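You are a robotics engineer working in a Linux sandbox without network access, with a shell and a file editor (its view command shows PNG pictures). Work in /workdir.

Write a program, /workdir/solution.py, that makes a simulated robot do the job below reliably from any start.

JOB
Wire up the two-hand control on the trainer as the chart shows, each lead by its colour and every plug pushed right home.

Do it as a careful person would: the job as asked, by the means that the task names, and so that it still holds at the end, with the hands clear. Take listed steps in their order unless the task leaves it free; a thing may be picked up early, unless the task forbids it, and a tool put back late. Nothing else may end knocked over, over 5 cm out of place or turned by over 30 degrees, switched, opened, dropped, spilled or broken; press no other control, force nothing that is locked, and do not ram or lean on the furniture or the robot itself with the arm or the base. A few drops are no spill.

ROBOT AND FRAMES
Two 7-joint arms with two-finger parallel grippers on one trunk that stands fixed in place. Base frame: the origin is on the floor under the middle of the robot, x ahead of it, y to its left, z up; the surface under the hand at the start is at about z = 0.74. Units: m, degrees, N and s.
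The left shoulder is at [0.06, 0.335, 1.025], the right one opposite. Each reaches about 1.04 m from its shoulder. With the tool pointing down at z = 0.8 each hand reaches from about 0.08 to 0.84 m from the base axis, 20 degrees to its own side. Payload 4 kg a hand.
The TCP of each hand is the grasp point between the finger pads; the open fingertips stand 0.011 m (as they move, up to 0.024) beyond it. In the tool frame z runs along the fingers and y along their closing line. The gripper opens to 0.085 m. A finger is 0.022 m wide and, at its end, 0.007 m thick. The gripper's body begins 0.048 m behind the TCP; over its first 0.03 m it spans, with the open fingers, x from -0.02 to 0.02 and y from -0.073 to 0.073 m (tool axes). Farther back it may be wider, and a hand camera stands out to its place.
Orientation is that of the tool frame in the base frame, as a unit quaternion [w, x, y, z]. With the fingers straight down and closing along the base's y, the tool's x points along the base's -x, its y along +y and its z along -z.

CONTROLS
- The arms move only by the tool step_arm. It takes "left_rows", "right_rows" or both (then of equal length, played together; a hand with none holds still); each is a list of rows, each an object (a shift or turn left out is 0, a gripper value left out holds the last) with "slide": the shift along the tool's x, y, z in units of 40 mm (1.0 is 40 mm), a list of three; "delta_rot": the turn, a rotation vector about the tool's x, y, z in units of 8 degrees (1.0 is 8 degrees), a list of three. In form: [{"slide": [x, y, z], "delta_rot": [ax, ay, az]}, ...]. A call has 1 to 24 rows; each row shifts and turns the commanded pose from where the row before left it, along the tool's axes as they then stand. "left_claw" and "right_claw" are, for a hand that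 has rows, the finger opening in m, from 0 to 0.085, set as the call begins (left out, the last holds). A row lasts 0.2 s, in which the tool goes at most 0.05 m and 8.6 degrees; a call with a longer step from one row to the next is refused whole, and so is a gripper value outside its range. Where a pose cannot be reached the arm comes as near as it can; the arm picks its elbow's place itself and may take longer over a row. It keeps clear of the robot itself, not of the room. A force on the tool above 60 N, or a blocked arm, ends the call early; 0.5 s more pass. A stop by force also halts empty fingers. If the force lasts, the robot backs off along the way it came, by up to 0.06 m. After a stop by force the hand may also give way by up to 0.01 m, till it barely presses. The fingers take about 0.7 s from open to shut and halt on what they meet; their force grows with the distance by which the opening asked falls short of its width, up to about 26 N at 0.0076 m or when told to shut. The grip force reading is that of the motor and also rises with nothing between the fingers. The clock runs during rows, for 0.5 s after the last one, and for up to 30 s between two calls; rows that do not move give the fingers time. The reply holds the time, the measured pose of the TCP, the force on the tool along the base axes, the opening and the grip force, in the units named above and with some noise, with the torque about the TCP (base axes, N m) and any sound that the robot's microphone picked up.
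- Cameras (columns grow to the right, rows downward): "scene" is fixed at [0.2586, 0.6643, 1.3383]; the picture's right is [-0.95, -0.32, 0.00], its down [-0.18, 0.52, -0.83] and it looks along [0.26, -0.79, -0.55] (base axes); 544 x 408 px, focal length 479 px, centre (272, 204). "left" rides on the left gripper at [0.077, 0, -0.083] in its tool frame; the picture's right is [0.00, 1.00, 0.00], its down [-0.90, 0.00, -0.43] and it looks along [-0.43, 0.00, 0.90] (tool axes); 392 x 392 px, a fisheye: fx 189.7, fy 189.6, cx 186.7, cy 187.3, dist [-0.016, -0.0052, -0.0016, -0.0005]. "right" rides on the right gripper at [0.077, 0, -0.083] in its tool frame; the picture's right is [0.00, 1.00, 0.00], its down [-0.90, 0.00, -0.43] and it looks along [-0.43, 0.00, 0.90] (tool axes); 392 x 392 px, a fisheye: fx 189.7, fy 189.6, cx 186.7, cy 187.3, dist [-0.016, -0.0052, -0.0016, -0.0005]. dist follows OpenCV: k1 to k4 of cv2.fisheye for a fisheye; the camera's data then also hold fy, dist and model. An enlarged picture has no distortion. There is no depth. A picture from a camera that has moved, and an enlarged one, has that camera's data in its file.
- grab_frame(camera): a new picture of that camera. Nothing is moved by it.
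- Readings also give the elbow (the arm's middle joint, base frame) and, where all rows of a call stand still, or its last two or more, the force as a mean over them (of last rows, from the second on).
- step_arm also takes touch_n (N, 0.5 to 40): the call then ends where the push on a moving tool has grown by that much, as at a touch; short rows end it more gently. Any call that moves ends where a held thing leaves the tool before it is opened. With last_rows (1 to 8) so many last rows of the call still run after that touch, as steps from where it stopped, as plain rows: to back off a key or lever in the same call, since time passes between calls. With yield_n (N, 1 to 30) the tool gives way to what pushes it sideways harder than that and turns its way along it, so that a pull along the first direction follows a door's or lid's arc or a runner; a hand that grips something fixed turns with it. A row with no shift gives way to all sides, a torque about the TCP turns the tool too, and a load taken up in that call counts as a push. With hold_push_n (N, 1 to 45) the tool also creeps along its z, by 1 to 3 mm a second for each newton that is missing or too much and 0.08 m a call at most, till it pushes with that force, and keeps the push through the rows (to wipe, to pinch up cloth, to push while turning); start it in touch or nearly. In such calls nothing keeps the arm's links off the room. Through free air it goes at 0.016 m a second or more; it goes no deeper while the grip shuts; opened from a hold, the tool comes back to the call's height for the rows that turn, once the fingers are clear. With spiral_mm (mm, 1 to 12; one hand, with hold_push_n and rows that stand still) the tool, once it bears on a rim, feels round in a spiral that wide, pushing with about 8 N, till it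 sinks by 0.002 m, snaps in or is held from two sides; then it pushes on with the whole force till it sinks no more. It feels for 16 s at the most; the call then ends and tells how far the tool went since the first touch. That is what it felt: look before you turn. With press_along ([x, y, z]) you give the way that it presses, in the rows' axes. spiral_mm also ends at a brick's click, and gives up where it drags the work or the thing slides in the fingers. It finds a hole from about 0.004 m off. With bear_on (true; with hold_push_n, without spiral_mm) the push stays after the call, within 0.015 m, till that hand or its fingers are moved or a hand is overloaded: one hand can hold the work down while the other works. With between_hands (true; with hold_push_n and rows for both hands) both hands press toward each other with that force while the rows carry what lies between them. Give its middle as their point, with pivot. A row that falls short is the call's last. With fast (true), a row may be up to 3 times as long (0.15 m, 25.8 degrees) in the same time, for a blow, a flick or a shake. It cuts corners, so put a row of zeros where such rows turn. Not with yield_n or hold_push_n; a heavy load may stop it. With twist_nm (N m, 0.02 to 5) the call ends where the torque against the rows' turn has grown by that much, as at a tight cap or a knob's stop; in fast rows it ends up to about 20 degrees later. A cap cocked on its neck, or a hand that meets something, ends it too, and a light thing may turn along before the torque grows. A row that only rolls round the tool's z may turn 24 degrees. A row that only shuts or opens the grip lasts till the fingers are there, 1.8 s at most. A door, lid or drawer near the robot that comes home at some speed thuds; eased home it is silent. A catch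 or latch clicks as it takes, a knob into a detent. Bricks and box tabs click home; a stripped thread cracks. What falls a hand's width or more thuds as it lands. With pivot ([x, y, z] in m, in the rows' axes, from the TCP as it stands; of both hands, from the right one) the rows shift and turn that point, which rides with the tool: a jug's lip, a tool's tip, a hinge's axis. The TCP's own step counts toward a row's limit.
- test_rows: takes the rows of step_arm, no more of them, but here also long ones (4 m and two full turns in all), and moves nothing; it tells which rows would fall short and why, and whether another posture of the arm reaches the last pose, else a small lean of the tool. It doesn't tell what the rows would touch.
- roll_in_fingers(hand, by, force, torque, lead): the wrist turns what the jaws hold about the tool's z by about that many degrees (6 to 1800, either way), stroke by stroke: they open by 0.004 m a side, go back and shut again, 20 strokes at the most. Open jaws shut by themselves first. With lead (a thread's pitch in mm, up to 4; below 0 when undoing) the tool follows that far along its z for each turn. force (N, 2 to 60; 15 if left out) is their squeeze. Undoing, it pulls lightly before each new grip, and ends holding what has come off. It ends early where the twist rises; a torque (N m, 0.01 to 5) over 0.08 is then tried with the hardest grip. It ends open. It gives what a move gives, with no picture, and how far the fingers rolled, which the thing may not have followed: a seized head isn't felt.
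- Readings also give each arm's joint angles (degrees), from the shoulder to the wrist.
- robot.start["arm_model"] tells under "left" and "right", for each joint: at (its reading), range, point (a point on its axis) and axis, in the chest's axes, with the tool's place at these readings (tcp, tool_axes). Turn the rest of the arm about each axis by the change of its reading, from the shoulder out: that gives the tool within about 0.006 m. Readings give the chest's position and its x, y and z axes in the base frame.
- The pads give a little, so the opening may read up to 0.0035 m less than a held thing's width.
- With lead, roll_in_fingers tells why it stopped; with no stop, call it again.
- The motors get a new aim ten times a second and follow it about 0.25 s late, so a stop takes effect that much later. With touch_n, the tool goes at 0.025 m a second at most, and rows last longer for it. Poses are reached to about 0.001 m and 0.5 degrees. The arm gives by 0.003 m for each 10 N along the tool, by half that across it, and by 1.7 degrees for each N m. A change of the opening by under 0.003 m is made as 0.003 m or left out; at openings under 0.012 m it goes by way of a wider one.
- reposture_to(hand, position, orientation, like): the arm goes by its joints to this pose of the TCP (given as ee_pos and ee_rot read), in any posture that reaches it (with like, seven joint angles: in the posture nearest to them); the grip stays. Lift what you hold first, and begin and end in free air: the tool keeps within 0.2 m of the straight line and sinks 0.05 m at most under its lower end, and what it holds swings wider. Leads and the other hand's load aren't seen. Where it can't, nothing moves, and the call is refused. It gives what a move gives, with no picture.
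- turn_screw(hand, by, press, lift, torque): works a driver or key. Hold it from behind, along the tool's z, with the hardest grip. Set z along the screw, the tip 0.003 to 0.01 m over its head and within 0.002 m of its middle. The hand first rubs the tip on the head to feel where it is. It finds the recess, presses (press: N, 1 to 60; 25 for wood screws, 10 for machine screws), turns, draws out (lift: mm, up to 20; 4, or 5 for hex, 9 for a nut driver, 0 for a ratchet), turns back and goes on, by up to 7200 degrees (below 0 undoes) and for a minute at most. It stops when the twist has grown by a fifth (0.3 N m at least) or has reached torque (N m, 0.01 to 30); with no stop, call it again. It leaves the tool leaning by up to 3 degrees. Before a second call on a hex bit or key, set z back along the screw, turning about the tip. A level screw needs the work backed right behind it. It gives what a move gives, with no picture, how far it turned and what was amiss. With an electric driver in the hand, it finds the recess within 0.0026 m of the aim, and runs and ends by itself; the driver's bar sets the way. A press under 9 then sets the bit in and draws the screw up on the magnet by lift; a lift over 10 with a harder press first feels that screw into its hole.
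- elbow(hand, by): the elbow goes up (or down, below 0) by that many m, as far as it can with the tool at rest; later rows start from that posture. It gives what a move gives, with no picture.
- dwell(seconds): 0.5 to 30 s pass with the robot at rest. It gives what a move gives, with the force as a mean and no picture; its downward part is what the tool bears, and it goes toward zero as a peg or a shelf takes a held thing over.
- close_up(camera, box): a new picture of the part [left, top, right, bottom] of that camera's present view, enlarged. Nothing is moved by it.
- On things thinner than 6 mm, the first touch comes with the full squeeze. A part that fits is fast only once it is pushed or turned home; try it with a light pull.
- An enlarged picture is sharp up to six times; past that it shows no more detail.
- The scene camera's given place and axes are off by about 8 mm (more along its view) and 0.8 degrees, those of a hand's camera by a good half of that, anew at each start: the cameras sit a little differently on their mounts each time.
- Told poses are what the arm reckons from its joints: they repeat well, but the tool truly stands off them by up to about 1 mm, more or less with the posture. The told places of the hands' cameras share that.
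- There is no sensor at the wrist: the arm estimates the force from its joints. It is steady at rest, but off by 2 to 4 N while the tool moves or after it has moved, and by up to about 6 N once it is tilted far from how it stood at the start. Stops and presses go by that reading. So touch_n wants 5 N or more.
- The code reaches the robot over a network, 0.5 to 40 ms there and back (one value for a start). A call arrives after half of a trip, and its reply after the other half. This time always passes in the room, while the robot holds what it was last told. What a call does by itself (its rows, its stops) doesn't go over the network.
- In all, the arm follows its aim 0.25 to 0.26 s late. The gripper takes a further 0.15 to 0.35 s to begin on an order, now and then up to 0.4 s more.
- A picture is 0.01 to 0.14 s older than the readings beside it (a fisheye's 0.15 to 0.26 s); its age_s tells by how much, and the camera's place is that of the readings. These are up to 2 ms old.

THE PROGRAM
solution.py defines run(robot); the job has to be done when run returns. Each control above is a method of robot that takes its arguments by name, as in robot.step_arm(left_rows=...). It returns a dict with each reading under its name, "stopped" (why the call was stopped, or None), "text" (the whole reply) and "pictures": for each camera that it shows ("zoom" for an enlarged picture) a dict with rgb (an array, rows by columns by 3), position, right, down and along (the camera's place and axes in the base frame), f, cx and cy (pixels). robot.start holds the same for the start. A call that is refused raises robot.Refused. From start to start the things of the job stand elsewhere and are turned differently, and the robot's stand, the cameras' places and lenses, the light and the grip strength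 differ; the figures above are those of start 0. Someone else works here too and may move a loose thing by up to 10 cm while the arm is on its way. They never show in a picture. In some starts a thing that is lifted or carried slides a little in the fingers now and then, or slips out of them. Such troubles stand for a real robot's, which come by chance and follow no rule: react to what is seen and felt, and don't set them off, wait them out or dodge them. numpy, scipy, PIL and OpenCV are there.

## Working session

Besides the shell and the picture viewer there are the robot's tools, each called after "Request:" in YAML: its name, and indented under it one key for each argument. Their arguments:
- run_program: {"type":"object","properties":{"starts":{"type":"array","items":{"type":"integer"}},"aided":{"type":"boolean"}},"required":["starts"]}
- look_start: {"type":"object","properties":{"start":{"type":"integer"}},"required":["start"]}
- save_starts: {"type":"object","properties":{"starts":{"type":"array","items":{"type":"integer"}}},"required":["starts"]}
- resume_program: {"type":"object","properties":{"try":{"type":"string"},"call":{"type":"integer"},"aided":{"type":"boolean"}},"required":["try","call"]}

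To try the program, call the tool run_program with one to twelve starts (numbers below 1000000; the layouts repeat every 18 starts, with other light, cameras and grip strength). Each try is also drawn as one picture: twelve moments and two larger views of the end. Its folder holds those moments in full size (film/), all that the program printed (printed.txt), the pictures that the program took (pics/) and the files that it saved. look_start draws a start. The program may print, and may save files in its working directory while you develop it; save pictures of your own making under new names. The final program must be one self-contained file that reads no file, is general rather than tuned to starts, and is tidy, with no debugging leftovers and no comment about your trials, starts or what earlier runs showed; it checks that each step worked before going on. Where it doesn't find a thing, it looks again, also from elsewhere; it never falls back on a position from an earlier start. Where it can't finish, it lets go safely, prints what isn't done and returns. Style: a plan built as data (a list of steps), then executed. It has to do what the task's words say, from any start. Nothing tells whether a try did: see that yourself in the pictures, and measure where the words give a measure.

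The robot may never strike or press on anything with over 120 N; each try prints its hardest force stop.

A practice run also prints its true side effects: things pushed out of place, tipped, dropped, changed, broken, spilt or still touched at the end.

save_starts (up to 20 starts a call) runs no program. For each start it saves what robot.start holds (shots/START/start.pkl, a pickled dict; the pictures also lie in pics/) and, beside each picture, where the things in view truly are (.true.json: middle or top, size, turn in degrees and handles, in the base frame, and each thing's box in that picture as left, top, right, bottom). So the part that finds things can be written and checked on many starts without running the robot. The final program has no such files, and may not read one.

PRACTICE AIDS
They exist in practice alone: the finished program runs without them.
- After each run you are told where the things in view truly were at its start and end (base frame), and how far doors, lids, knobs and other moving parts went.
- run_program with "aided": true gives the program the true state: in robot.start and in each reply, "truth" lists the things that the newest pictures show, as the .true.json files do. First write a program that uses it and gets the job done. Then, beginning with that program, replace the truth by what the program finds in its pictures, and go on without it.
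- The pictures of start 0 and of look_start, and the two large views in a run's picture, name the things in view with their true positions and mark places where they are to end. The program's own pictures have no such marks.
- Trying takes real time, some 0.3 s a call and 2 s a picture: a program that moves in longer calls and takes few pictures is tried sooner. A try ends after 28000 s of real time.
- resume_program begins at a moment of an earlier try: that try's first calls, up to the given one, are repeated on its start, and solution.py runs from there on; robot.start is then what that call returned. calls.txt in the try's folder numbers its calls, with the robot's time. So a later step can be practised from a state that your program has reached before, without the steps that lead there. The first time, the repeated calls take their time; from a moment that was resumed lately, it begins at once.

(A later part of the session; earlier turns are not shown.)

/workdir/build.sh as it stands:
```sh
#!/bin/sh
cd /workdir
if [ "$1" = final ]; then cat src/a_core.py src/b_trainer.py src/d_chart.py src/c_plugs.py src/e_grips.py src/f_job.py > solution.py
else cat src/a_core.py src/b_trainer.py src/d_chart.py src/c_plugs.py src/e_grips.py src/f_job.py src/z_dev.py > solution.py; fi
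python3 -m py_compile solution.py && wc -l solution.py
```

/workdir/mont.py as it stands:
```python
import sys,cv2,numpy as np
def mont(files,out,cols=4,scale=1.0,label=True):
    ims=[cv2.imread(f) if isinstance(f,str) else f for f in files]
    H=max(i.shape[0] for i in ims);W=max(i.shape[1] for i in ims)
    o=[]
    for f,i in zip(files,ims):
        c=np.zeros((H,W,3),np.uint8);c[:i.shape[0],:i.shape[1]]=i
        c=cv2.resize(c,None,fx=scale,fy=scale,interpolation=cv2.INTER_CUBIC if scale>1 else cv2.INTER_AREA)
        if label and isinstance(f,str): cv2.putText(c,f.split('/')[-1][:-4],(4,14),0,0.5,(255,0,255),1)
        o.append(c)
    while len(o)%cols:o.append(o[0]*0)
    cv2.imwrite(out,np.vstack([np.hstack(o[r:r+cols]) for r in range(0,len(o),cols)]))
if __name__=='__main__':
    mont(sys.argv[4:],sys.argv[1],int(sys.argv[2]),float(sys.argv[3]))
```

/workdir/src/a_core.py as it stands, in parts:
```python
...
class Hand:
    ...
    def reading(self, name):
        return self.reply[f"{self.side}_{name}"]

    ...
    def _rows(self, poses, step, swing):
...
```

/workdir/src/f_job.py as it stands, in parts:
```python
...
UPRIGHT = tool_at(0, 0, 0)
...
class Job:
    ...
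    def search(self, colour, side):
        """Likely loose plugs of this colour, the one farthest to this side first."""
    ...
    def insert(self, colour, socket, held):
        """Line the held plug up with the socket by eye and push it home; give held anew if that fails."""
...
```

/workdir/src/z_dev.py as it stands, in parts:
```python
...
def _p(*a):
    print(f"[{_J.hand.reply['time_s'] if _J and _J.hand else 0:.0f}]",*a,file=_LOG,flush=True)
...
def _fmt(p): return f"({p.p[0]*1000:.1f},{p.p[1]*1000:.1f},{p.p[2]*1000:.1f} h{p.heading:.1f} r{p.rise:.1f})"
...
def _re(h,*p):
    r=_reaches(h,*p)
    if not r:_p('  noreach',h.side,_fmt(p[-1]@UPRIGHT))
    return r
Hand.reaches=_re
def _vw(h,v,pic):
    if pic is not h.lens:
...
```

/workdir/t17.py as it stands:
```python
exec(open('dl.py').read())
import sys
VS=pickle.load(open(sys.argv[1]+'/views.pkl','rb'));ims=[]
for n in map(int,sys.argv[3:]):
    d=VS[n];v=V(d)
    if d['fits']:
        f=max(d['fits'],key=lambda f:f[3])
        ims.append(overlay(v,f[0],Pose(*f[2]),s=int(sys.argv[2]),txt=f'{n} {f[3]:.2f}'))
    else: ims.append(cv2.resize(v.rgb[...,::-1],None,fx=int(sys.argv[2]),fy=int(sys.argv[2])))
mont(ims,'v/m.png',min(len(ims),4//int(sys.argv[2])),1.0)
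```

Request:
run_program:
  starts: [39,22,24,25,26,27]

```text
start 39: the program ran to its end; ended at 459 s after 333 calls; force stops 0; side effects: none; picture: runs/014_start39/film.png
truly, at the start (base frame, m): red patch lead middle [0.449, 0.237, 0.743]; red patch plug middle [0.533, 0.204, 0.746], turned -85.0 degrees; red patch plug middle [0.526, 0.283, 0.746], turned -85.0 degrees; black patch lead middle [0.421, 0.01, 0.742]; black patch plug middle [0.55, 0.057, 0.746], turned -117.0 degrees; black patch plug middle [0.46, -0.122, 0.746], turned -117.0 degrees; yellow patch lead middle [0.564, -0.424, 0.743]; yellow patch plug middle [0.654, -0.428, 0.746], turned -66.0 degrees; yellow patch plug middle [0.622, -0.355, 0.746], turned -66.0 degrees; blue patch lead middle [0.464, -0.167, 0.743]; blue patch plug middle [0.547, -0.183, 0.746], turned -82.0 degrees; blue patch plug middle [0.538, -0.124, 0.746], turned -82.0 degrees; right trainer key middle [0.675, -0.217, 0.822], slid to -0.0 (shut 0.0, open 0.004); left trainer key middle [0.675, 0.078, 0.822], slid to -0.0 (shut 0.0, open 0.004)
truly, at the end (base frame, m): red patch lead middle [0.53, 0.052, 0.769]; red patch plug middle [0.607, -0.008, 0.78], turned -90.0 degrees; red patch plug middle [0.607, 0.114, 0.779], turned -90.0 degrees; black patch lead middle [0.519, -0.069, 0.762]; black patch plug middle [0.607, 0.042, 0.78], turned -90.0 degrees; black patch plug middle [0.607, -0.181, 0.78], turned -90.0 degrees; yellow patch lead middle [0.531, -0.192, 0.766]; yellow patch plug middle [0.607, -0.253, 0.78], turned -90.0 degrees; yellow patch plug middle [0.607, -0.132, 0.78], turned -90.0 degrees; blue patch lead middle [0.528, -0.071, 0.77]; blue patch plug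 middle [0.607, -0.096, 0.78], turned -90.0 degrees; blue patch plug middle [0.607, -0.044, 0.78], turned -90.0 degrees; right trainer key middle [0.675, -0.217, 0.822], slid to -0.0 (shut 0.0, open 0.004); left trainer key middle [0.675, 0.078, 0.822], slid to -0.0 (shut 0.0, open 0.004)
truly, parts that move: right trainer key slides from 0 (shut) to 4 (open) mm: -0 at the start, -0 to -0 on the way, -0 at the end; left trainer key slides from 0 (shut) to 4 (open) mm: -0 at the start, -0 to -0 on the way, -0 at the end
seated 8 views 84 real 838 s

start 22: the program ran to its end; ended at 456 s after 332 calls; force stops 0; side effects: none; picture: runs/014_start22/film.png
truly, at the start (base frame, m): red patch lead middle [0.251, 0.248, 0.743]; red patch plug middle [0.295, 0.169, 0.746], turned -124.0 degrees; red patch plug middle [0.34, 0.235, 0.746], turned -125.0 degrees; black patch lead middle [0.267, -0.013, 0.742]; black patch plug middle [0.316, 0.115, 0.746], turned -68.0 degrees; black patch plug middle [0.392, -0.07, 0.746], turned -68.0 degrees; yellow patch lead middle [0.311, -0.309, 0.743]; yellow patch plug middle [0.393, -0.346, 0.746], turned -88.0 degrees; yellow patch plug middle [0.391, -0.266, 0.746], turned -88.0 degrees; blue patch lead middle [0.282, -0.223, 0.743]; blue patch plug middle [0.366, -0.228, 0.746], turned -73.0 degrees; blue patch plug middle [0.348, -0.171, 0.746], turned -73.0 degrees; left trainer key middle [0.525, 0.078, 0.822], slid to -0.0 (shut 0.0, open 0.004); right trainer key middle [0.525, -0.217, 0.822], slid to -0.0 (shut 0.0, open 0.004); wiring chart middle [0.741, -0.087, 0.873], turned -71.0 degrees
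truly, at the end (base frame, m): red patch lead middle [0.38, 0.052, 0.77]; red patch plug middle [0.457, -0.008, 0.78], turned -90.0 degrees; red patch plug middle [0.457, 0.114, 0.78], turned -90.0 degrees; black patch lead middle [0.369, -0.069, 0.763]; black patch plug middle [0.457, 0.042, 0.78], turned -90.0 degrees; black patch plug middle [0.457, -0.181, 0.78], turned -90.0 degrees; yellow patch lead middle [0.381, -0.192, 0.768]; yellow patch plug middle [0.457, -0.253, 0.78], turned -90.0 degrees; yellow patch plug middle [0.457, -0.132, 0.78], turned -90.0 degrees; blue patch lead middle [0.379, -0.069, 0.769]; blue patch plug middle [0.457, -0.096, 0.78], turned -90.0 degrees; blue patch plug middle [0.457, -0.044, 0.78], turned -90.0 degrees; right trainer key middle [0.525, -0.217, 0.822], slid to -0.0 (shut 0.0, open 0.004); left trainer key middle [0.525, 0.078, 0.822], slid to -0.0 (shut 0.0, open 0.004); wiring chart middle [0.741, -0.087, 0.873], turned -71.0 degrees
truly, parts that move: left trainer key slides from 0 (shut) to 4 (open) mm: -0 at the start, -0 to -0 on the way, -0 at the end; right trainer key slides from 0 (shut) to 4 (open) mm: -0 at the start, -0 to -0 on the way, -0 at the end
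seated 8 views 84 real 837 s

start 24: the program ran to its end; ended at 466 s after 333 calls; force stops 0; side effects: none; picture: runs/014_start24/film.png
truly, at the start (base frame, m): red patch lead middle [0.507, 0.391, 0.743]; red patch plug middle [0.565, 0.323, 0.746], turned -113.0 degrees; red patch plug middle [0.597, 0.396, 0.746], turned -113.0 degrees; black patch lead middle [0.473, 0.173, 0.743]; black patch plug middle [0.57, 0.271, 0.746], turned -91.0 degrees; black patch plug middle [0.566, 0.071, 0.746], turned -91.0 degrees; yellow patch lead middle [0.587, -0.316, 0.743]; yellow patch plug middle [0.677, -0.314, 0.746], turned -62.0 degrees; yellow patch plug middle [0.64, -0.243, 0.746], turned -62.0 degrees; blue patch lead middle [0.465, -0.111, 0.743]; blue patch plug middle [0.55, -0.113, 0.746], turned -71.0 degrees; blue patch plug middle [0.53, -0.057, 0.746], turned -71.0 degrees; right trainer key middle [0.675, -0.118, 0.822], slid to -0.0 (shut 0.0, open 0.004); left trainer key middle [0.675, 0.177, 0.822], slid to -0.0 (shut 0.0, open 0.004); wiring chart middle [0.863, 0.09, 0.873], turned -75.0 degrees
truly, at the end (base frame, m): red patch lead middle [0.53, 0.152, 0.77]; red patch plug middle [0.607, 0.092, 0.78], turned -90.0 degrees; red patch plug middle [0.607, 0.214, 0.78], turned -90.0 degrees; black patch lead middle [0.519, 0.031, 0.763]; black patch plug middle [0.607, 0.142, 0.78], turned -90.0 degrees; black patch plug middle [0.607, -0.082, 0.78], turned -90.0 degrees; yellow patch lead middle [0.531, -0.092, 0.768]; yellow patch plug middle [0.607, -0.154, 0.78], turned -90.0 degrees; yellow patch plug middle [0.607, -0.032, 0.78], turned -90.0 degrees; blue patch lead middle [0.528, 0.031, 0.771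]; blue patch plug middle [0.607, 0.004, 0.78], turned -90.0 degrees; blue patch plug middle [0.607, 0.056, 0.78], turned -90.0 degrees; left trainer key middle [0.675, 0.177, 0.822], slid to -0.0 (shut 0.0, open 0.004); right trainer key middle [0.675, -0.118, 0.822], slid to -0.0 (shut 0.0, open 0.004)
truly, parts that move: right trainer key slides from 0 (shut) to 4 (open) mm: -0 at the start, -0 to -0 on the way, -0 at the end; left trainer key slides from 0 (shut) to 4 (open) mm: -0 at the start, -0 to -0 on the way, -0 at the end
seated 8 views 84 real 816 s

start 25: the program ran to its end; ended at 453 s after 331 calls; force stops 0; side effects: none; picture: runs/014_start25/film.png
truly, at the start (base frame, m): red patch lead middle [0.473, 0.258, 0.743]; red patch plug middle [0.535, 0.192, 0.746], turned -110.0 degrees; red patch plug middle [0.562, 0.267, 0.746], turned -110.0 degrees; black patch lead middle [0.387, 0.031, 0.743]; black patch plug middle [0.489, 0.123, 0.746], turned -95.0 degrees; black patch plug middle [0.473, -0.076, 0.746], turned -95.0 degrees; yellow patch lead middle [0.388, -0.363, 0.743]; yellow patch plug middle [0.462, -0.415, 0.746], turned -99.0 degrees; yellow patch plug middle [0.475, -0.336, 0.746], turned -99.0 degrees; blue patch lead middle [0.416, -0.22, 0.743]; blue patch plug middle [0.478, -0.278, 0.746], turned -112.0 degrees; blue patch plug middle [0.501, -0.222, 0.746], turned -112.0 degrees; left trainer key middle [0.625, 0.078, 0.822], slid to -0.0 (shut 0.0, open 0.004); right trainer key middle [0.625, -0.217, 0.822], slid to -0.0 (shut 0.0, open 0.004)
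truly, at the end (base frame, m): red patch lead middle [0.48, 0.052, 0.77]; red patch plug middle [0.557, -0.008, 0.78], turned -90.0 degrees; red patch plug middle [0.557, 0.114, 0.78], turned -90.0 degrees; black patch lead middle [0.469, -0.069, 0.763]; black patch plug middle [0.557, 0.042, 0.78], turned -90.0 degrees; black patch plug middle [0.557, -0.181, 0.78], turned -90.0 degrees; yellow patch lead middle [0.481, -0.192, 0.768]; yellow patch plug middle [0.557, -0.253, 0.78], turned -90.0 degrees; yellow patch plug middle [0.557, -0.132, 0.78], turned -90.0 degrees; blue patch lead middle [0.479, -0.069, 0.77]; blue patch plug middle [0.557, -0.096, 0.78], turned -90.0 degrees; blue patch plug middle [0.557, -0.044, 0.78], turned -90.0 degrees; right trainer key middle [0.625, -0.217, 0.822], slid to -0.0 (shut 0.0, open 0.004); left trainer key middle [0.625, 0.078, 0.822], slid to -0.0 (shut 0.0, open 0.004)
truly, parts that move: left trainer key slides from 0 (shut) to 4 (open) mm: -0 at the start, -0 to -0 on the way, -0 at the end; right trainer key slides from 0 (shut) to 4 (open) mm: -0 at the start, -0 to -0 on the way, -0 at the end
seated 8 views 84 real 834 s

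start 26: the program ran to its end; ended at 499 s after 361 calls; force stops 0; side effects: none; picture: runs/014_start26/film.png
truly, at the start (base frame, m): red patch lead middle [0.495, 0.216, 0.743]; red patch plug middle [0.582, 0.195, 0.746], turned -77.0 degrees; red patch plug middle [0.565, 0.273, 0.746], turned -77.0 degrees; black patch lead middle [0.412, 0.026, 0.743]; black patch plug middle [0.523, 0.108, 0.746], turned -100.0 degrees; black patch plug middle [0.488, -0.089, 0.746], turned -100.0 degrees; yellow patch lead middle [0.356, -0.239, 0.743]; yellow patch plug middle [0.437, -0.279, 0.746], turned -90.0 degrees; yellow patch plug middle [0.438, -0.199, 0.747], turned -90.0 degrees; blue patch lead middle [0.446, -0.23, 0.743]; blue patch plug middle [0.515, -0.286, 0.746], turned -93.0 degrees; blue patch plug middle [0.519, -0.226, 0.746], turned -93.0 degrees; left trainer key middle [0.625, 0.078, 0.822], slid to -0.0 (shut 0.0, open 0.004); right trainer key middle [0.625, -0.217, 0.822], slid to -0.0 (shut 0.0, open 0.004); wiring chart middle [0.854, -0.048, 0.873], turned -93.0 degrees
truly, at the end (base frame, m): red patch lead middle [0.48, 0.052, 0.77]; red patch plug middle [0.557, -0.008, 0.78], turned -90.0 degrees; red patch plug middle [0.557, 0.114, 0.78], turned -90.0 degrees; black patch lead middle [0.469, -0.069, 0.762]; black patch plug middle [0.557, 0.042, 0.78], turned -90.0 degrees; black patch plug middle [0.557, -0.181, 0.78], turned -90.0 degrees; yellow patch lead middle [0.481, -0.192, 0.767]; yellow patch plug middle [0.557, -0.253, 0.78], turned -90.0 degrees; yellow patch plug middle [0.557, -0.132, 0.78], turned -90.0 degrees; blue patch lead middle [0.487, -0.052, 0.761]; blue patch plug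 middle [0.557, -0.096, 0.78], turned -90.0 degrees; blue patch plug middle [0.557, -0.044, 0.78], turned -90.0 degrees; right trainer key middle [0.625, -0.217, 0.822], slid to -0.0 (shut 0.0, open 0.004); left trainer key middle [0.625, 0.078, 0.822], slid to -0.0 (shut 0.0, open 0.004)
truly, parts that move: left trainer key slides from 0 (shut) to 4 (open) mm: -0 at the start, -0 to -0 on the way, -0 at the end; right trainer key slides from 0 (shut) to 4 (open) mm: -0 at the start, -0 to -0 on the way, -0 at the end
seated 8 views 90 real 933 s

start 27: the program ran to its end; ended at 470 s after 333 calls; force stops 0; side effects: none; picture: runs/014_start27/film.png
truly, at the start (base frame, m): red patch lead middle [0.382, 0.307, 0.743]; red patch plug middle [0.473, 0.311, 0.746], turned -61.0 degrees; red patch plug middle [0.434, 0.381, 0.746], turned -61.0 degrees; black patch lead middle [0.208, 0.071, 0.742]; black patch plug middle [0.32, 0.151, 0.746], turned -101.0 degrees; black patch plug middle [0.281, -0.046, 0.746], turned -101.0 degrees; yellow patch lead middle [0.34, -0.306, 0.743]; yellow patch plug middle [0.428, -0.321, 0.746], turned -73.0 degrees; yellow patch plug middle [0.406, -0.244, 0.746], turned -73.0 degrees; blue patch lead middle [0.297, -0.098, 0.743]; blue patch plug middle [0.381, -0.089, 0.746], turned -63.0 degrees; blue patch plug middle [0.355, -0.035, 0.746], turned -63.0 degrees; left trainer key middle [0.475, 0.177, 0.822], slid to -0.0 (shut 0.0, open 0.004); right trainer key middle [0.475, -0.118, 0.822], slid to -0.0 (shut 0.0, open 0.004); wiring chart middle [0.631, -0.021, 0.873], turned -93.0 degrees
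truly, at the end (base frame, m): red patch lead middle [0.33, 0.152, 0.769]; red patch plug middle [0.407, 0.092, 0.78], turned -90.0 degrees; red patch plug middle [0.407, 0.214, 0.78], turned -90.0 degrees; black patch lead middle [0.319, 0.031, 0.763]; black patch plug middle [0.407, 0.142, 0.78], turned -90.0 degrees; black patch plug middle [0.407, -0.081, 0.78], turned -90.0 degrees; yellow patch lead middle [0.331, -0.092, 0.768]; yellow patch plug middle [0.407, -0.153, 0.78], turned -90.0 degrees; yellow patch plug middle [0.407, -0.032, 0.78], turned -90.0 degrees; blue patch lead middle [0.328, 0.031, 0.769]; blue patch plug middle [0.407, 0.004, 0.78], turned -90.0 degrees; blue patch plug middle [0.407, 0.056, 0.78], turned -90.0 degrees; left trainer key middle [0.475, 0.177, 0.822], slid to -0.0 (shut 0.0, open 0.004); right trainer key middle [0.475, -0.118, 0.822], slid to -0.0 (shut 0.0, open 0.004); wiring chart middle [0.631, -0.021, 0.873], turned -93.0 degrees
truly, parts that move: left trainer key slides from 0 (shut) to 4 (open) mm: -0 at the start, -0 to -0 on the way, -0 at the end; right trainer key slides from 0 (shut) to 4 (open) mm: -0 at the start, -0 to -0 on the way, -0 at the end
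seated 8 views 85 real 828 s
```

```bash
cd /workdir; cat > anom.py <<'E'
import sys,re,glob
for d in sys.argv[1:]:
    L=open(d+'/log.txt').read().splitlines();print('#',d)
    for l in L:
        w=l.split()
        bad=('!!' in l or 'spiral' in l or 'NONE' in l or 'CORD' in l or 'stopped' in l or 'pop' in l or 'thud' in l or 'noreach' in l
          or ('push' in l and 'snap' not in l) or ('lay_down' in l and '0.012)' not in l)
          or (' held ' in l and 'fit' in l and float(w[-1])<0.88) or ('socket' in l and float(w[-1])<0.85)
          or ('grip' in l and not re.search(r'along -3 skew -?0 ',l)))
        m=re.search(r'move .*0.002.* F \[\s*(\S+)\s+(\S+)\s+(\S+)\s*\]',l)
        if m and ('snap' not in l and abs(float(m[1]))>11 or abs(float(m[1]))>26):bad=True
        m=re.search(r'socket \[\s*(\S+)\s+(\S+)\s+(\S+)\s*\]',l)
        if m and max(abs(float(m[2])),abs(float(m[3])))>1.1:bad=True
        if bad:print(' ',l[:170])
E
python3 anom.py runs/014_*; grep -A16 "== connect red LEFT" runs/014_start39/log.txt | cut -c1-150 | head -22
```

```text
# runs/014_start22
# runs/014_start24
  [95] grip left (-55.2,31.9,6.8 h47.9 r0.5) along -3 skew -10 lean -1 roll 3 w 33 z 25.7 
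# runs/014_start25
  [322]   fit v59 black held (3.2,1.9,-20.5 h0.2 r1.0) 0.84
  [322]   fit v59 black held (2.9,2.0,-20.0 h0.2 r-0.5) 0.79
  [327]   fit v60 black held (3.3,2.0,-20.6 h0.3 r1.2) 0.86
# runs/014_start26
  [13]   noreach right (-50.0,0.0,125.0 h-30.0 r20.0)
  [178]   noreach right (-97.8,-113.2,25.7 h-49.4 r0.0)
  [178]   noreach right (-97.8,-113.2,25.7 h-59.4 r0.0)
  [178] grip right (-95.9,-115.5,6.0 h-49.4 r1.2) along -3 skew 10 lean -1 roll -1 w 33 z 25.7 
  [226] grip right (-82.2,14.9,7.2 h33.1 r-2.0) along -3 skew -10 lean 2 roll 2 w 33 z 25.7 
  [248]   socket [-0.   0.3  0.5] 0.84
  [267]   noreach right (-129.4,-177.6,25.7 h-61.6 r0.0)
  [267]   noreach right (-129.4,-177.6,25.7 h-71.6 r0.0)
  [267] grip right (-127.9,-180.2,5.9 h-61.6 r1.0) along -3 skew 10 lean -1 roll -2 w 33 z 25.7 
  [287]   socket [-0.   0.2  0.2] 0.82
  [360] grip left (11.1,264.7,6.3 h12.5 r-0.4) along -3 skew 20 lean -14 roll 1 w 38 z 28.3 
  [378] lay_down (-0.09, np.float64(0.26645276308925986))
# runs/014_start27
  [67]   fit v17 black held (2.9,1.1,-20.7 h0.3 r0.7) 0.86
# runs/014_start39
[392] == connect red LEFT KEY 11
[394] search ('red', 1) ['(-126.9,220.7,6.5 h70.0 r0.0)']
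[397]   fit v70 red  (-128.2,220.5,5.7 h73.8 r0.9) 1.00
[397]   fit v70 red  (-128.2,220.5,5.7 h73.7 r0.8) 1.00
[397] grip left (-128.2,220.5,5.7 h73.8 r0.9) along -3 skew 0 lean -1 roll 3 w 29 z 25.7 
[403]   fit v72 red  (-129.1,220.7,6.2 h74.0 r0.5) 1.00
[411] held (3.0,0.0,-18.9 h0.0 r0.3) 0.0128
[415]   fit v73 red held (3.0,0.4,-18.8 h0.3 r1.0) 1.00
[418]   fit v74 red held (2.8,0.2,-18.8 h0.2 r1.3) 1.00
[418]   socket [-0.   0.6  1. ] 1.00
[423] start (-35.0,182.7,60.2 h-0.3 r-1.0)
[425]   move left {'step': 0.002} (-26.4,183.4,58.5 h-0.3 r-1.6) F [-7.9  1.7 -5. ] w 0.0128  
[428]   move left {'step': 0.002} (-16.5,183.3,58.8 h-0.4 r-2.5) F [-21.9   3.6   0.6] w 0.0128  ['heard: snap']
[430] push True heard: snap end (-17.0,183.5,58.4 h-0.3 r-1.4)
[434]   fit v75 red  (-14.3,183.7,39.7 h-0.2 r-0.2) 1.00
[434] == connect red LEFT KEY 11
[435]   fit v76 red  (-14.4,183.8,39.6 h-0.2 r-0.2) 1.00
[435] == connect black LEFT KEY 14
[437]   fit v77 black  (-14.3,111.3,40.0 h-0.0 r-0.0) 0.99
[437] == connect red SUPPLY 24V
[438]   fit v78 red  (-14.4,62.0,39.9 h-0.1 r-0.5) 1.00
[438] == connect blue SUPPLY 0V
```

```bash
cd /workdir && ls runs/014_start26/film | tail -5; python3 - <<'E'
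import cv2,glob
from mont import mont
ims=[]
for d in sorted(glob.glob('runs/014_*')):
    f=cv2.imread(sorted(glob.glob(d+'/film/*'))[-1]) 
    print(sorted(glob.glob(d+'/film/*'))[-3:],f.shape)
    break
E
```

```text
07_219s.png
08_272s.png
09_336s.png
10_420s.png
11_499s.png
['runs/014_start22/film/09_304s.png', 'runs/014_start22/film/10_379s.png', 'runs/014_start22/film/11_456s.png'] (400, 640, 3)
```

```bash
cd /workdir && python3 - <<'E'
import cv2,glob
from mont import mont
ims=[cv2.imread(f)[60:330,100:460] for f in sorted(glob.glob('runs/014_start26/film/*'))]
mont(ims,'v/m.png',4,1.1)
E
python3 t17.py runs/014_start25 2 59 60; mv v/m.png v/m2.png; python3 - <<'E'
import cv2,glob,sys
sys.path.insert(0,'/workdir')
from mont import mont
ims=[cv2.imread(f)[60:330,100:460] for f in sorted(glob.glob('/workdir/runs/014_start26/film/*'))]
mont(ims,'/workdir/v/m.png',4,1.1)
E
```

```text
(no output)
```

View /workdir/v/m.png

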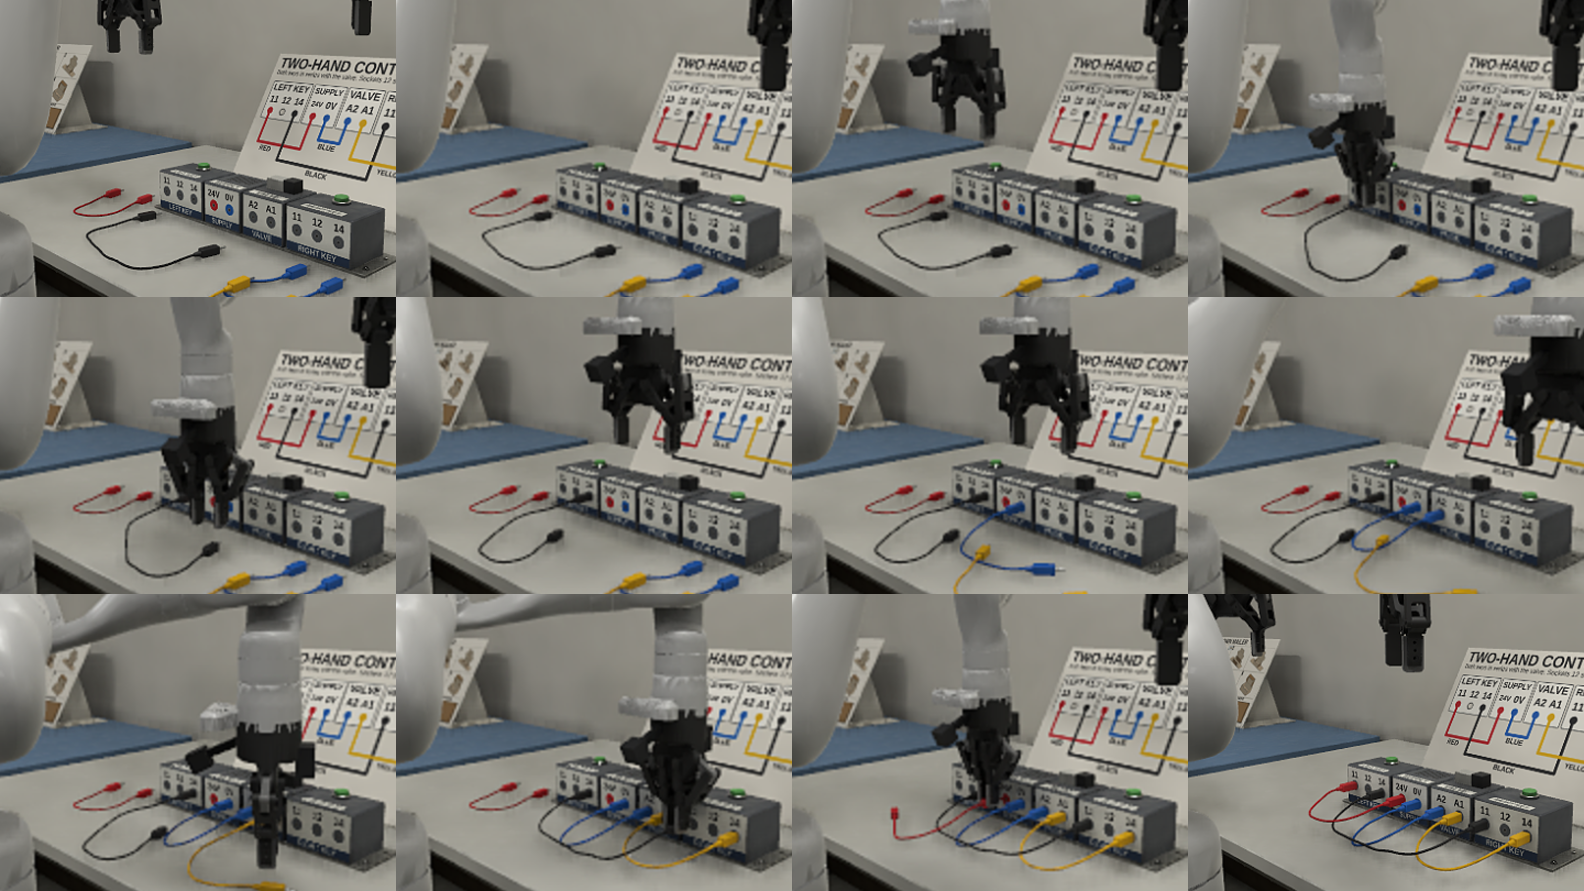

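View /workdir/v/m2.png

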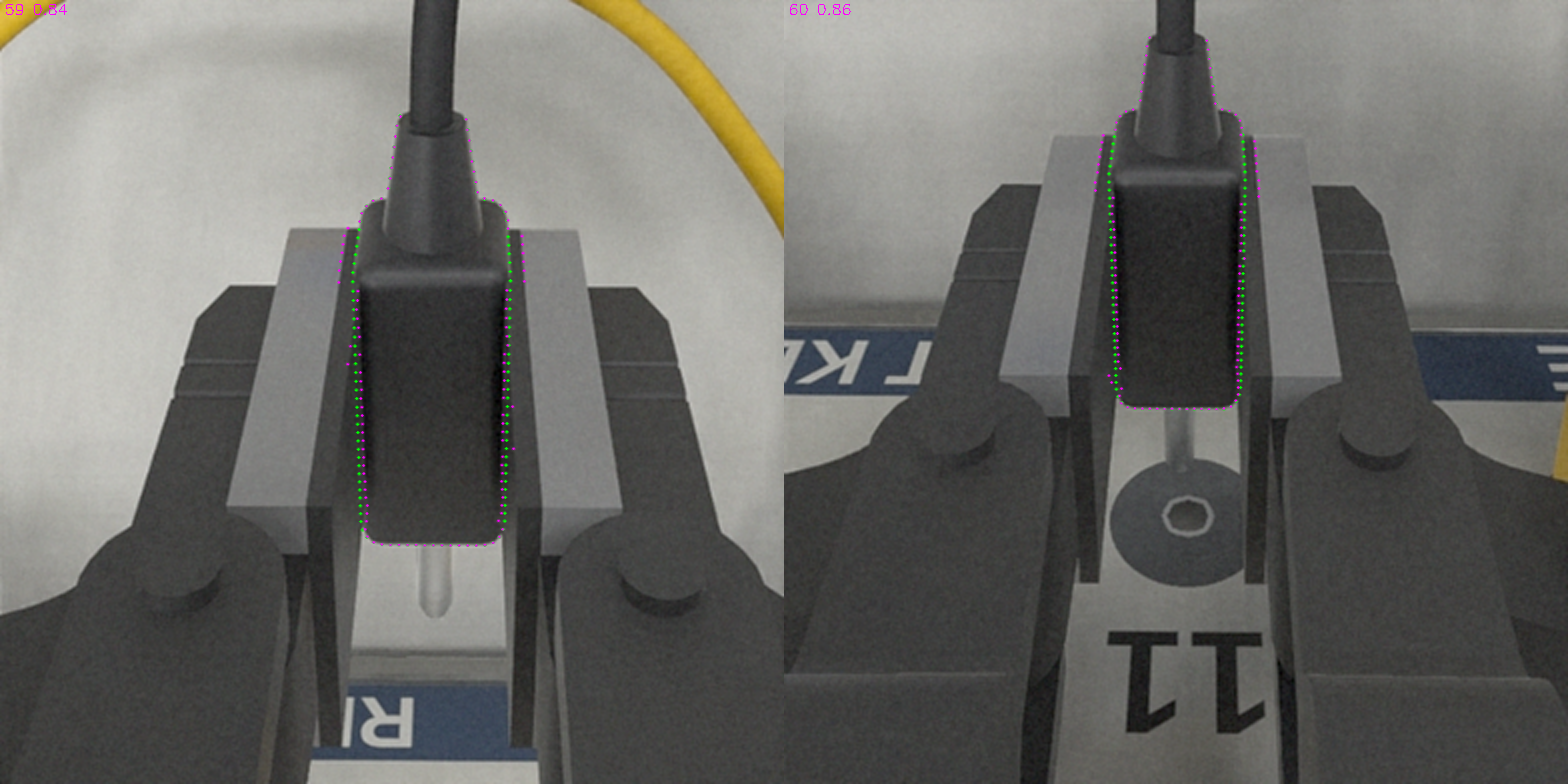

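Request:
save_starts:
  starts: [26]

```text
shots/26: start.pkl, pics/000_scene.true.json, pics/000_right.true.json, pics/000_left.true.json
```

```bash
cd /workdir && python3 - <<'E'
import pickle,glob
for n in list(range(18))+[26]:
    s=pickle.load(open(f'shots/{n}/start.pkl','rb'))
    print(n,s['left_joint angles'],s['right_joint angles'],[round(x,2) for x in s['pictures']['scene']['position']],s['chest position'])
E
python3 - <<'E'
s=open('/workdir/src/z_dev.py').read()
s=s.replace("""    if not r:_p('  noreach',h.side,_fmt(p[-1]@UPRIGHT))""","""    if not r:
        try:t=h.robot.test_rows(**{f"{h.side}_rows":h._rows(p,0.3,60)[0]})['text']
        except Exception as e:t=str(e)
        _p('  noreach',h.side,_fmt(p[-1]@UPRIGHT),h.reading('joint angles'),t[20:260])""")
open('/workdir/src/z_dev.py','w').write(s)
E
./build.sh
```

```text
0 [3.7, 19.6, -32.8, 85.2, 10.7, 78.4, 142.8] [-23.7, 24.2, -51.2, 84.7, 18.9, 80.1, 151.8] [np.float64(0.26), np.float64(0.66), np.float64(1.34)] [-0.0001, -0.0, 1.0248]
1 [-7.7, 15.0, -39.0, 88.4, 9.5, 79.9, 148.0] [-36.7, 31.2, -76.9, 80.3, 30.3, 91.6, 142.9] [np.float64(-0.02), np.float64(0.76), np.float64(1.09)] [0.0, 0.0002, 1.0248]
2 [5.4, 19.8, -32.7, 80.2, 10.6, 83.1, 142.1] [-43.3, 32.4, -82.9, 84.4, 32.3, 90.8, 142.4] [np.float64(0.22), np.float64(0.72), np.float64(1.39)] [-0.0001, -0.0, 1.0248]
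3 [22.0, 24.3, -17.1, 79.6, 7.1, 77.1, 140.6] [-40.8, 18.0, -76.9, 87.5, 17.6, 88.3, 144.1] [np.float64(0.1), np.float64(0.69), np.float64(1.09)] [0.0, 0.0002, 1.0246]
4 [17.3, 22.4, -21.5, 77.9, 8.1, 81.3, 141.3] [-44.2, 33.2, -84.3, 85.3, 33.1, 90.7, 141.5] [np.float64(-0.11), np.float64(0.34), np.float64(1.56)] [-0.0, -0.0, 1.0247]
5 [-10.9, 31.0, -47.7, 79.9, 22.8, 79.0, 143.0] [10.5, 19.0, -27.1, 71.8, 8.5, 91.1, 143.9] [np.float64(0.18), np.float64(-0.7), np.float64(1.4)] [0.0001, -0.0001, 1.0247]
6 [-39.2, 26.4, -87.1, 87.1, 26.4, 91.3, 133.1] [-17.8, 15.5, -50.0, 89.7, 12.0, 80.3, 146.8] [np.float64(0.09), np.float64(-1.3), np.float64(1.8)] [-0.0001, 0.0, 1.0247]
7 [40.6, 13.7, -0.6, 75.6, 0.1, 90.6, 138.9] [-42.4, 35.2, -80.0, 92.6, 35.0, 82.0, 139.1] [np.float64(0.22), np.float64(0.71), np.float64(1.16)] [0.0, -0.0001, 1.0247]
8 [0.6, 30.1, -34.4, 74.6, 16.8, 80.1, 145.8] [-37.4, 19.8, -77.2, 84.2, 19.3, 91.1, 141.3] [np.float64(0.07), np.float64(-0.78), np.float64(1.13)] [-0.0002, 0.0, 1.0248]
9 [3.3, 10.5, -21.7, 80.9, 3.9, 89.3, 155.2] [3.4, 16.8, -31.2, 80.2, 8.8, 85.2, 145.7] [np.float64(0.11), np.float64(0.87), np.float64(1.19)] [-0.0001, -0.0001, 1.0248]
10 [-5.9, 19.9, -43.7, 87.1, 13.9, 78.5, 141.1] [-41.2, 42.6, -81.2, 85.5, 42.2, 87.5, 140.6] [np.float64(-0.0), np.float64(1.28), np.float64(1.78)] [0.0, -0.0002, 1.0249]
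11 [-2.3, 16.8, -35.8, 86.6, 9.9, 79.8, 145.9] [3.1, 22.5, -38.1, 82.7, 13.9, 79.5, 138.3] [np.float64(0.09), np.float64(-0.77), np.float64(1.19)] [-0.0, -0.0001, 1.025]
12 [3.0, 8.8, -19.5, 83.0, 2.9, 88.8, 157.6] [-3.2, 19.5, -40.8, 85.0, 12.8, 80.3, 141.9] [np.float64(-0.02), np.float64(1.26), np.float64(1.93)] [-0.0, 0.0001, 1.0247]
13 [-27.6, 33.5, -67.6, 84.7, 30.9, 82.4, 139.3] [-25.4, 29.2, -61.1, 82.0, 25.4, 83.5, 144.7] [np.float64(0.08), np.float64(-0.73), np.float64(1.17)] [0.0001, -0.0002, 1.0248]
14 [-2.6, 14.3, -34.1, 80.3, 8.0, 87.8, 148.9] [6.7, 19.1, -31.8, 72.1, 9.9, 91.5, 143.2] [np.float64(0.05), np.float64(0.63), np.float64(1.48)] [0.0001, 0.0001, 1.0247]
15 [-17.3, 20.0, -58.7, 80.4, 17.0, 88.9, 139.8] [-32.6, 32.5, -60.4, 82.6, 28.2, 81.1, 151.8] [np.float64(0.02), np.float64(-0.78), np.float64(1.07)] [-0.0, 0.0, 1.0248]
16 [-0.4, 19.7, -37.3, 87.0, 12.1, 77.4, 142.1] [-52.6, 37.7, -92.8, 93.0, 37.6, 89.3, 138.5] [np.float64(0.29), np.float64(0.0), np.float64(1.79)] [0.0001, 0.0, 1.0249]
17 [1.4, 24.2, -41.9, 83.6, 16.2, 78.3, 135.9] [-49.0, 37.4, -89.8, 92.0, 37.4, 88.3, 137.9] [np.float64(0.07), np.float64(-0.84), np.float64(1.08)] [-0.0001, 0.0001, 1.0248]
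26 [5.8, 29.7, -27.4, 73.1, 13.4, 80.3, 147.6] [33.8, 27.9, 62.2, 79.8, -24.6, 86.6, -153.1] [np.float64(-0.07), np.float64(-0.7), np.float64(1.07)] [-0.0001, 0.0001, 1.0246]
1242 solution.py
```

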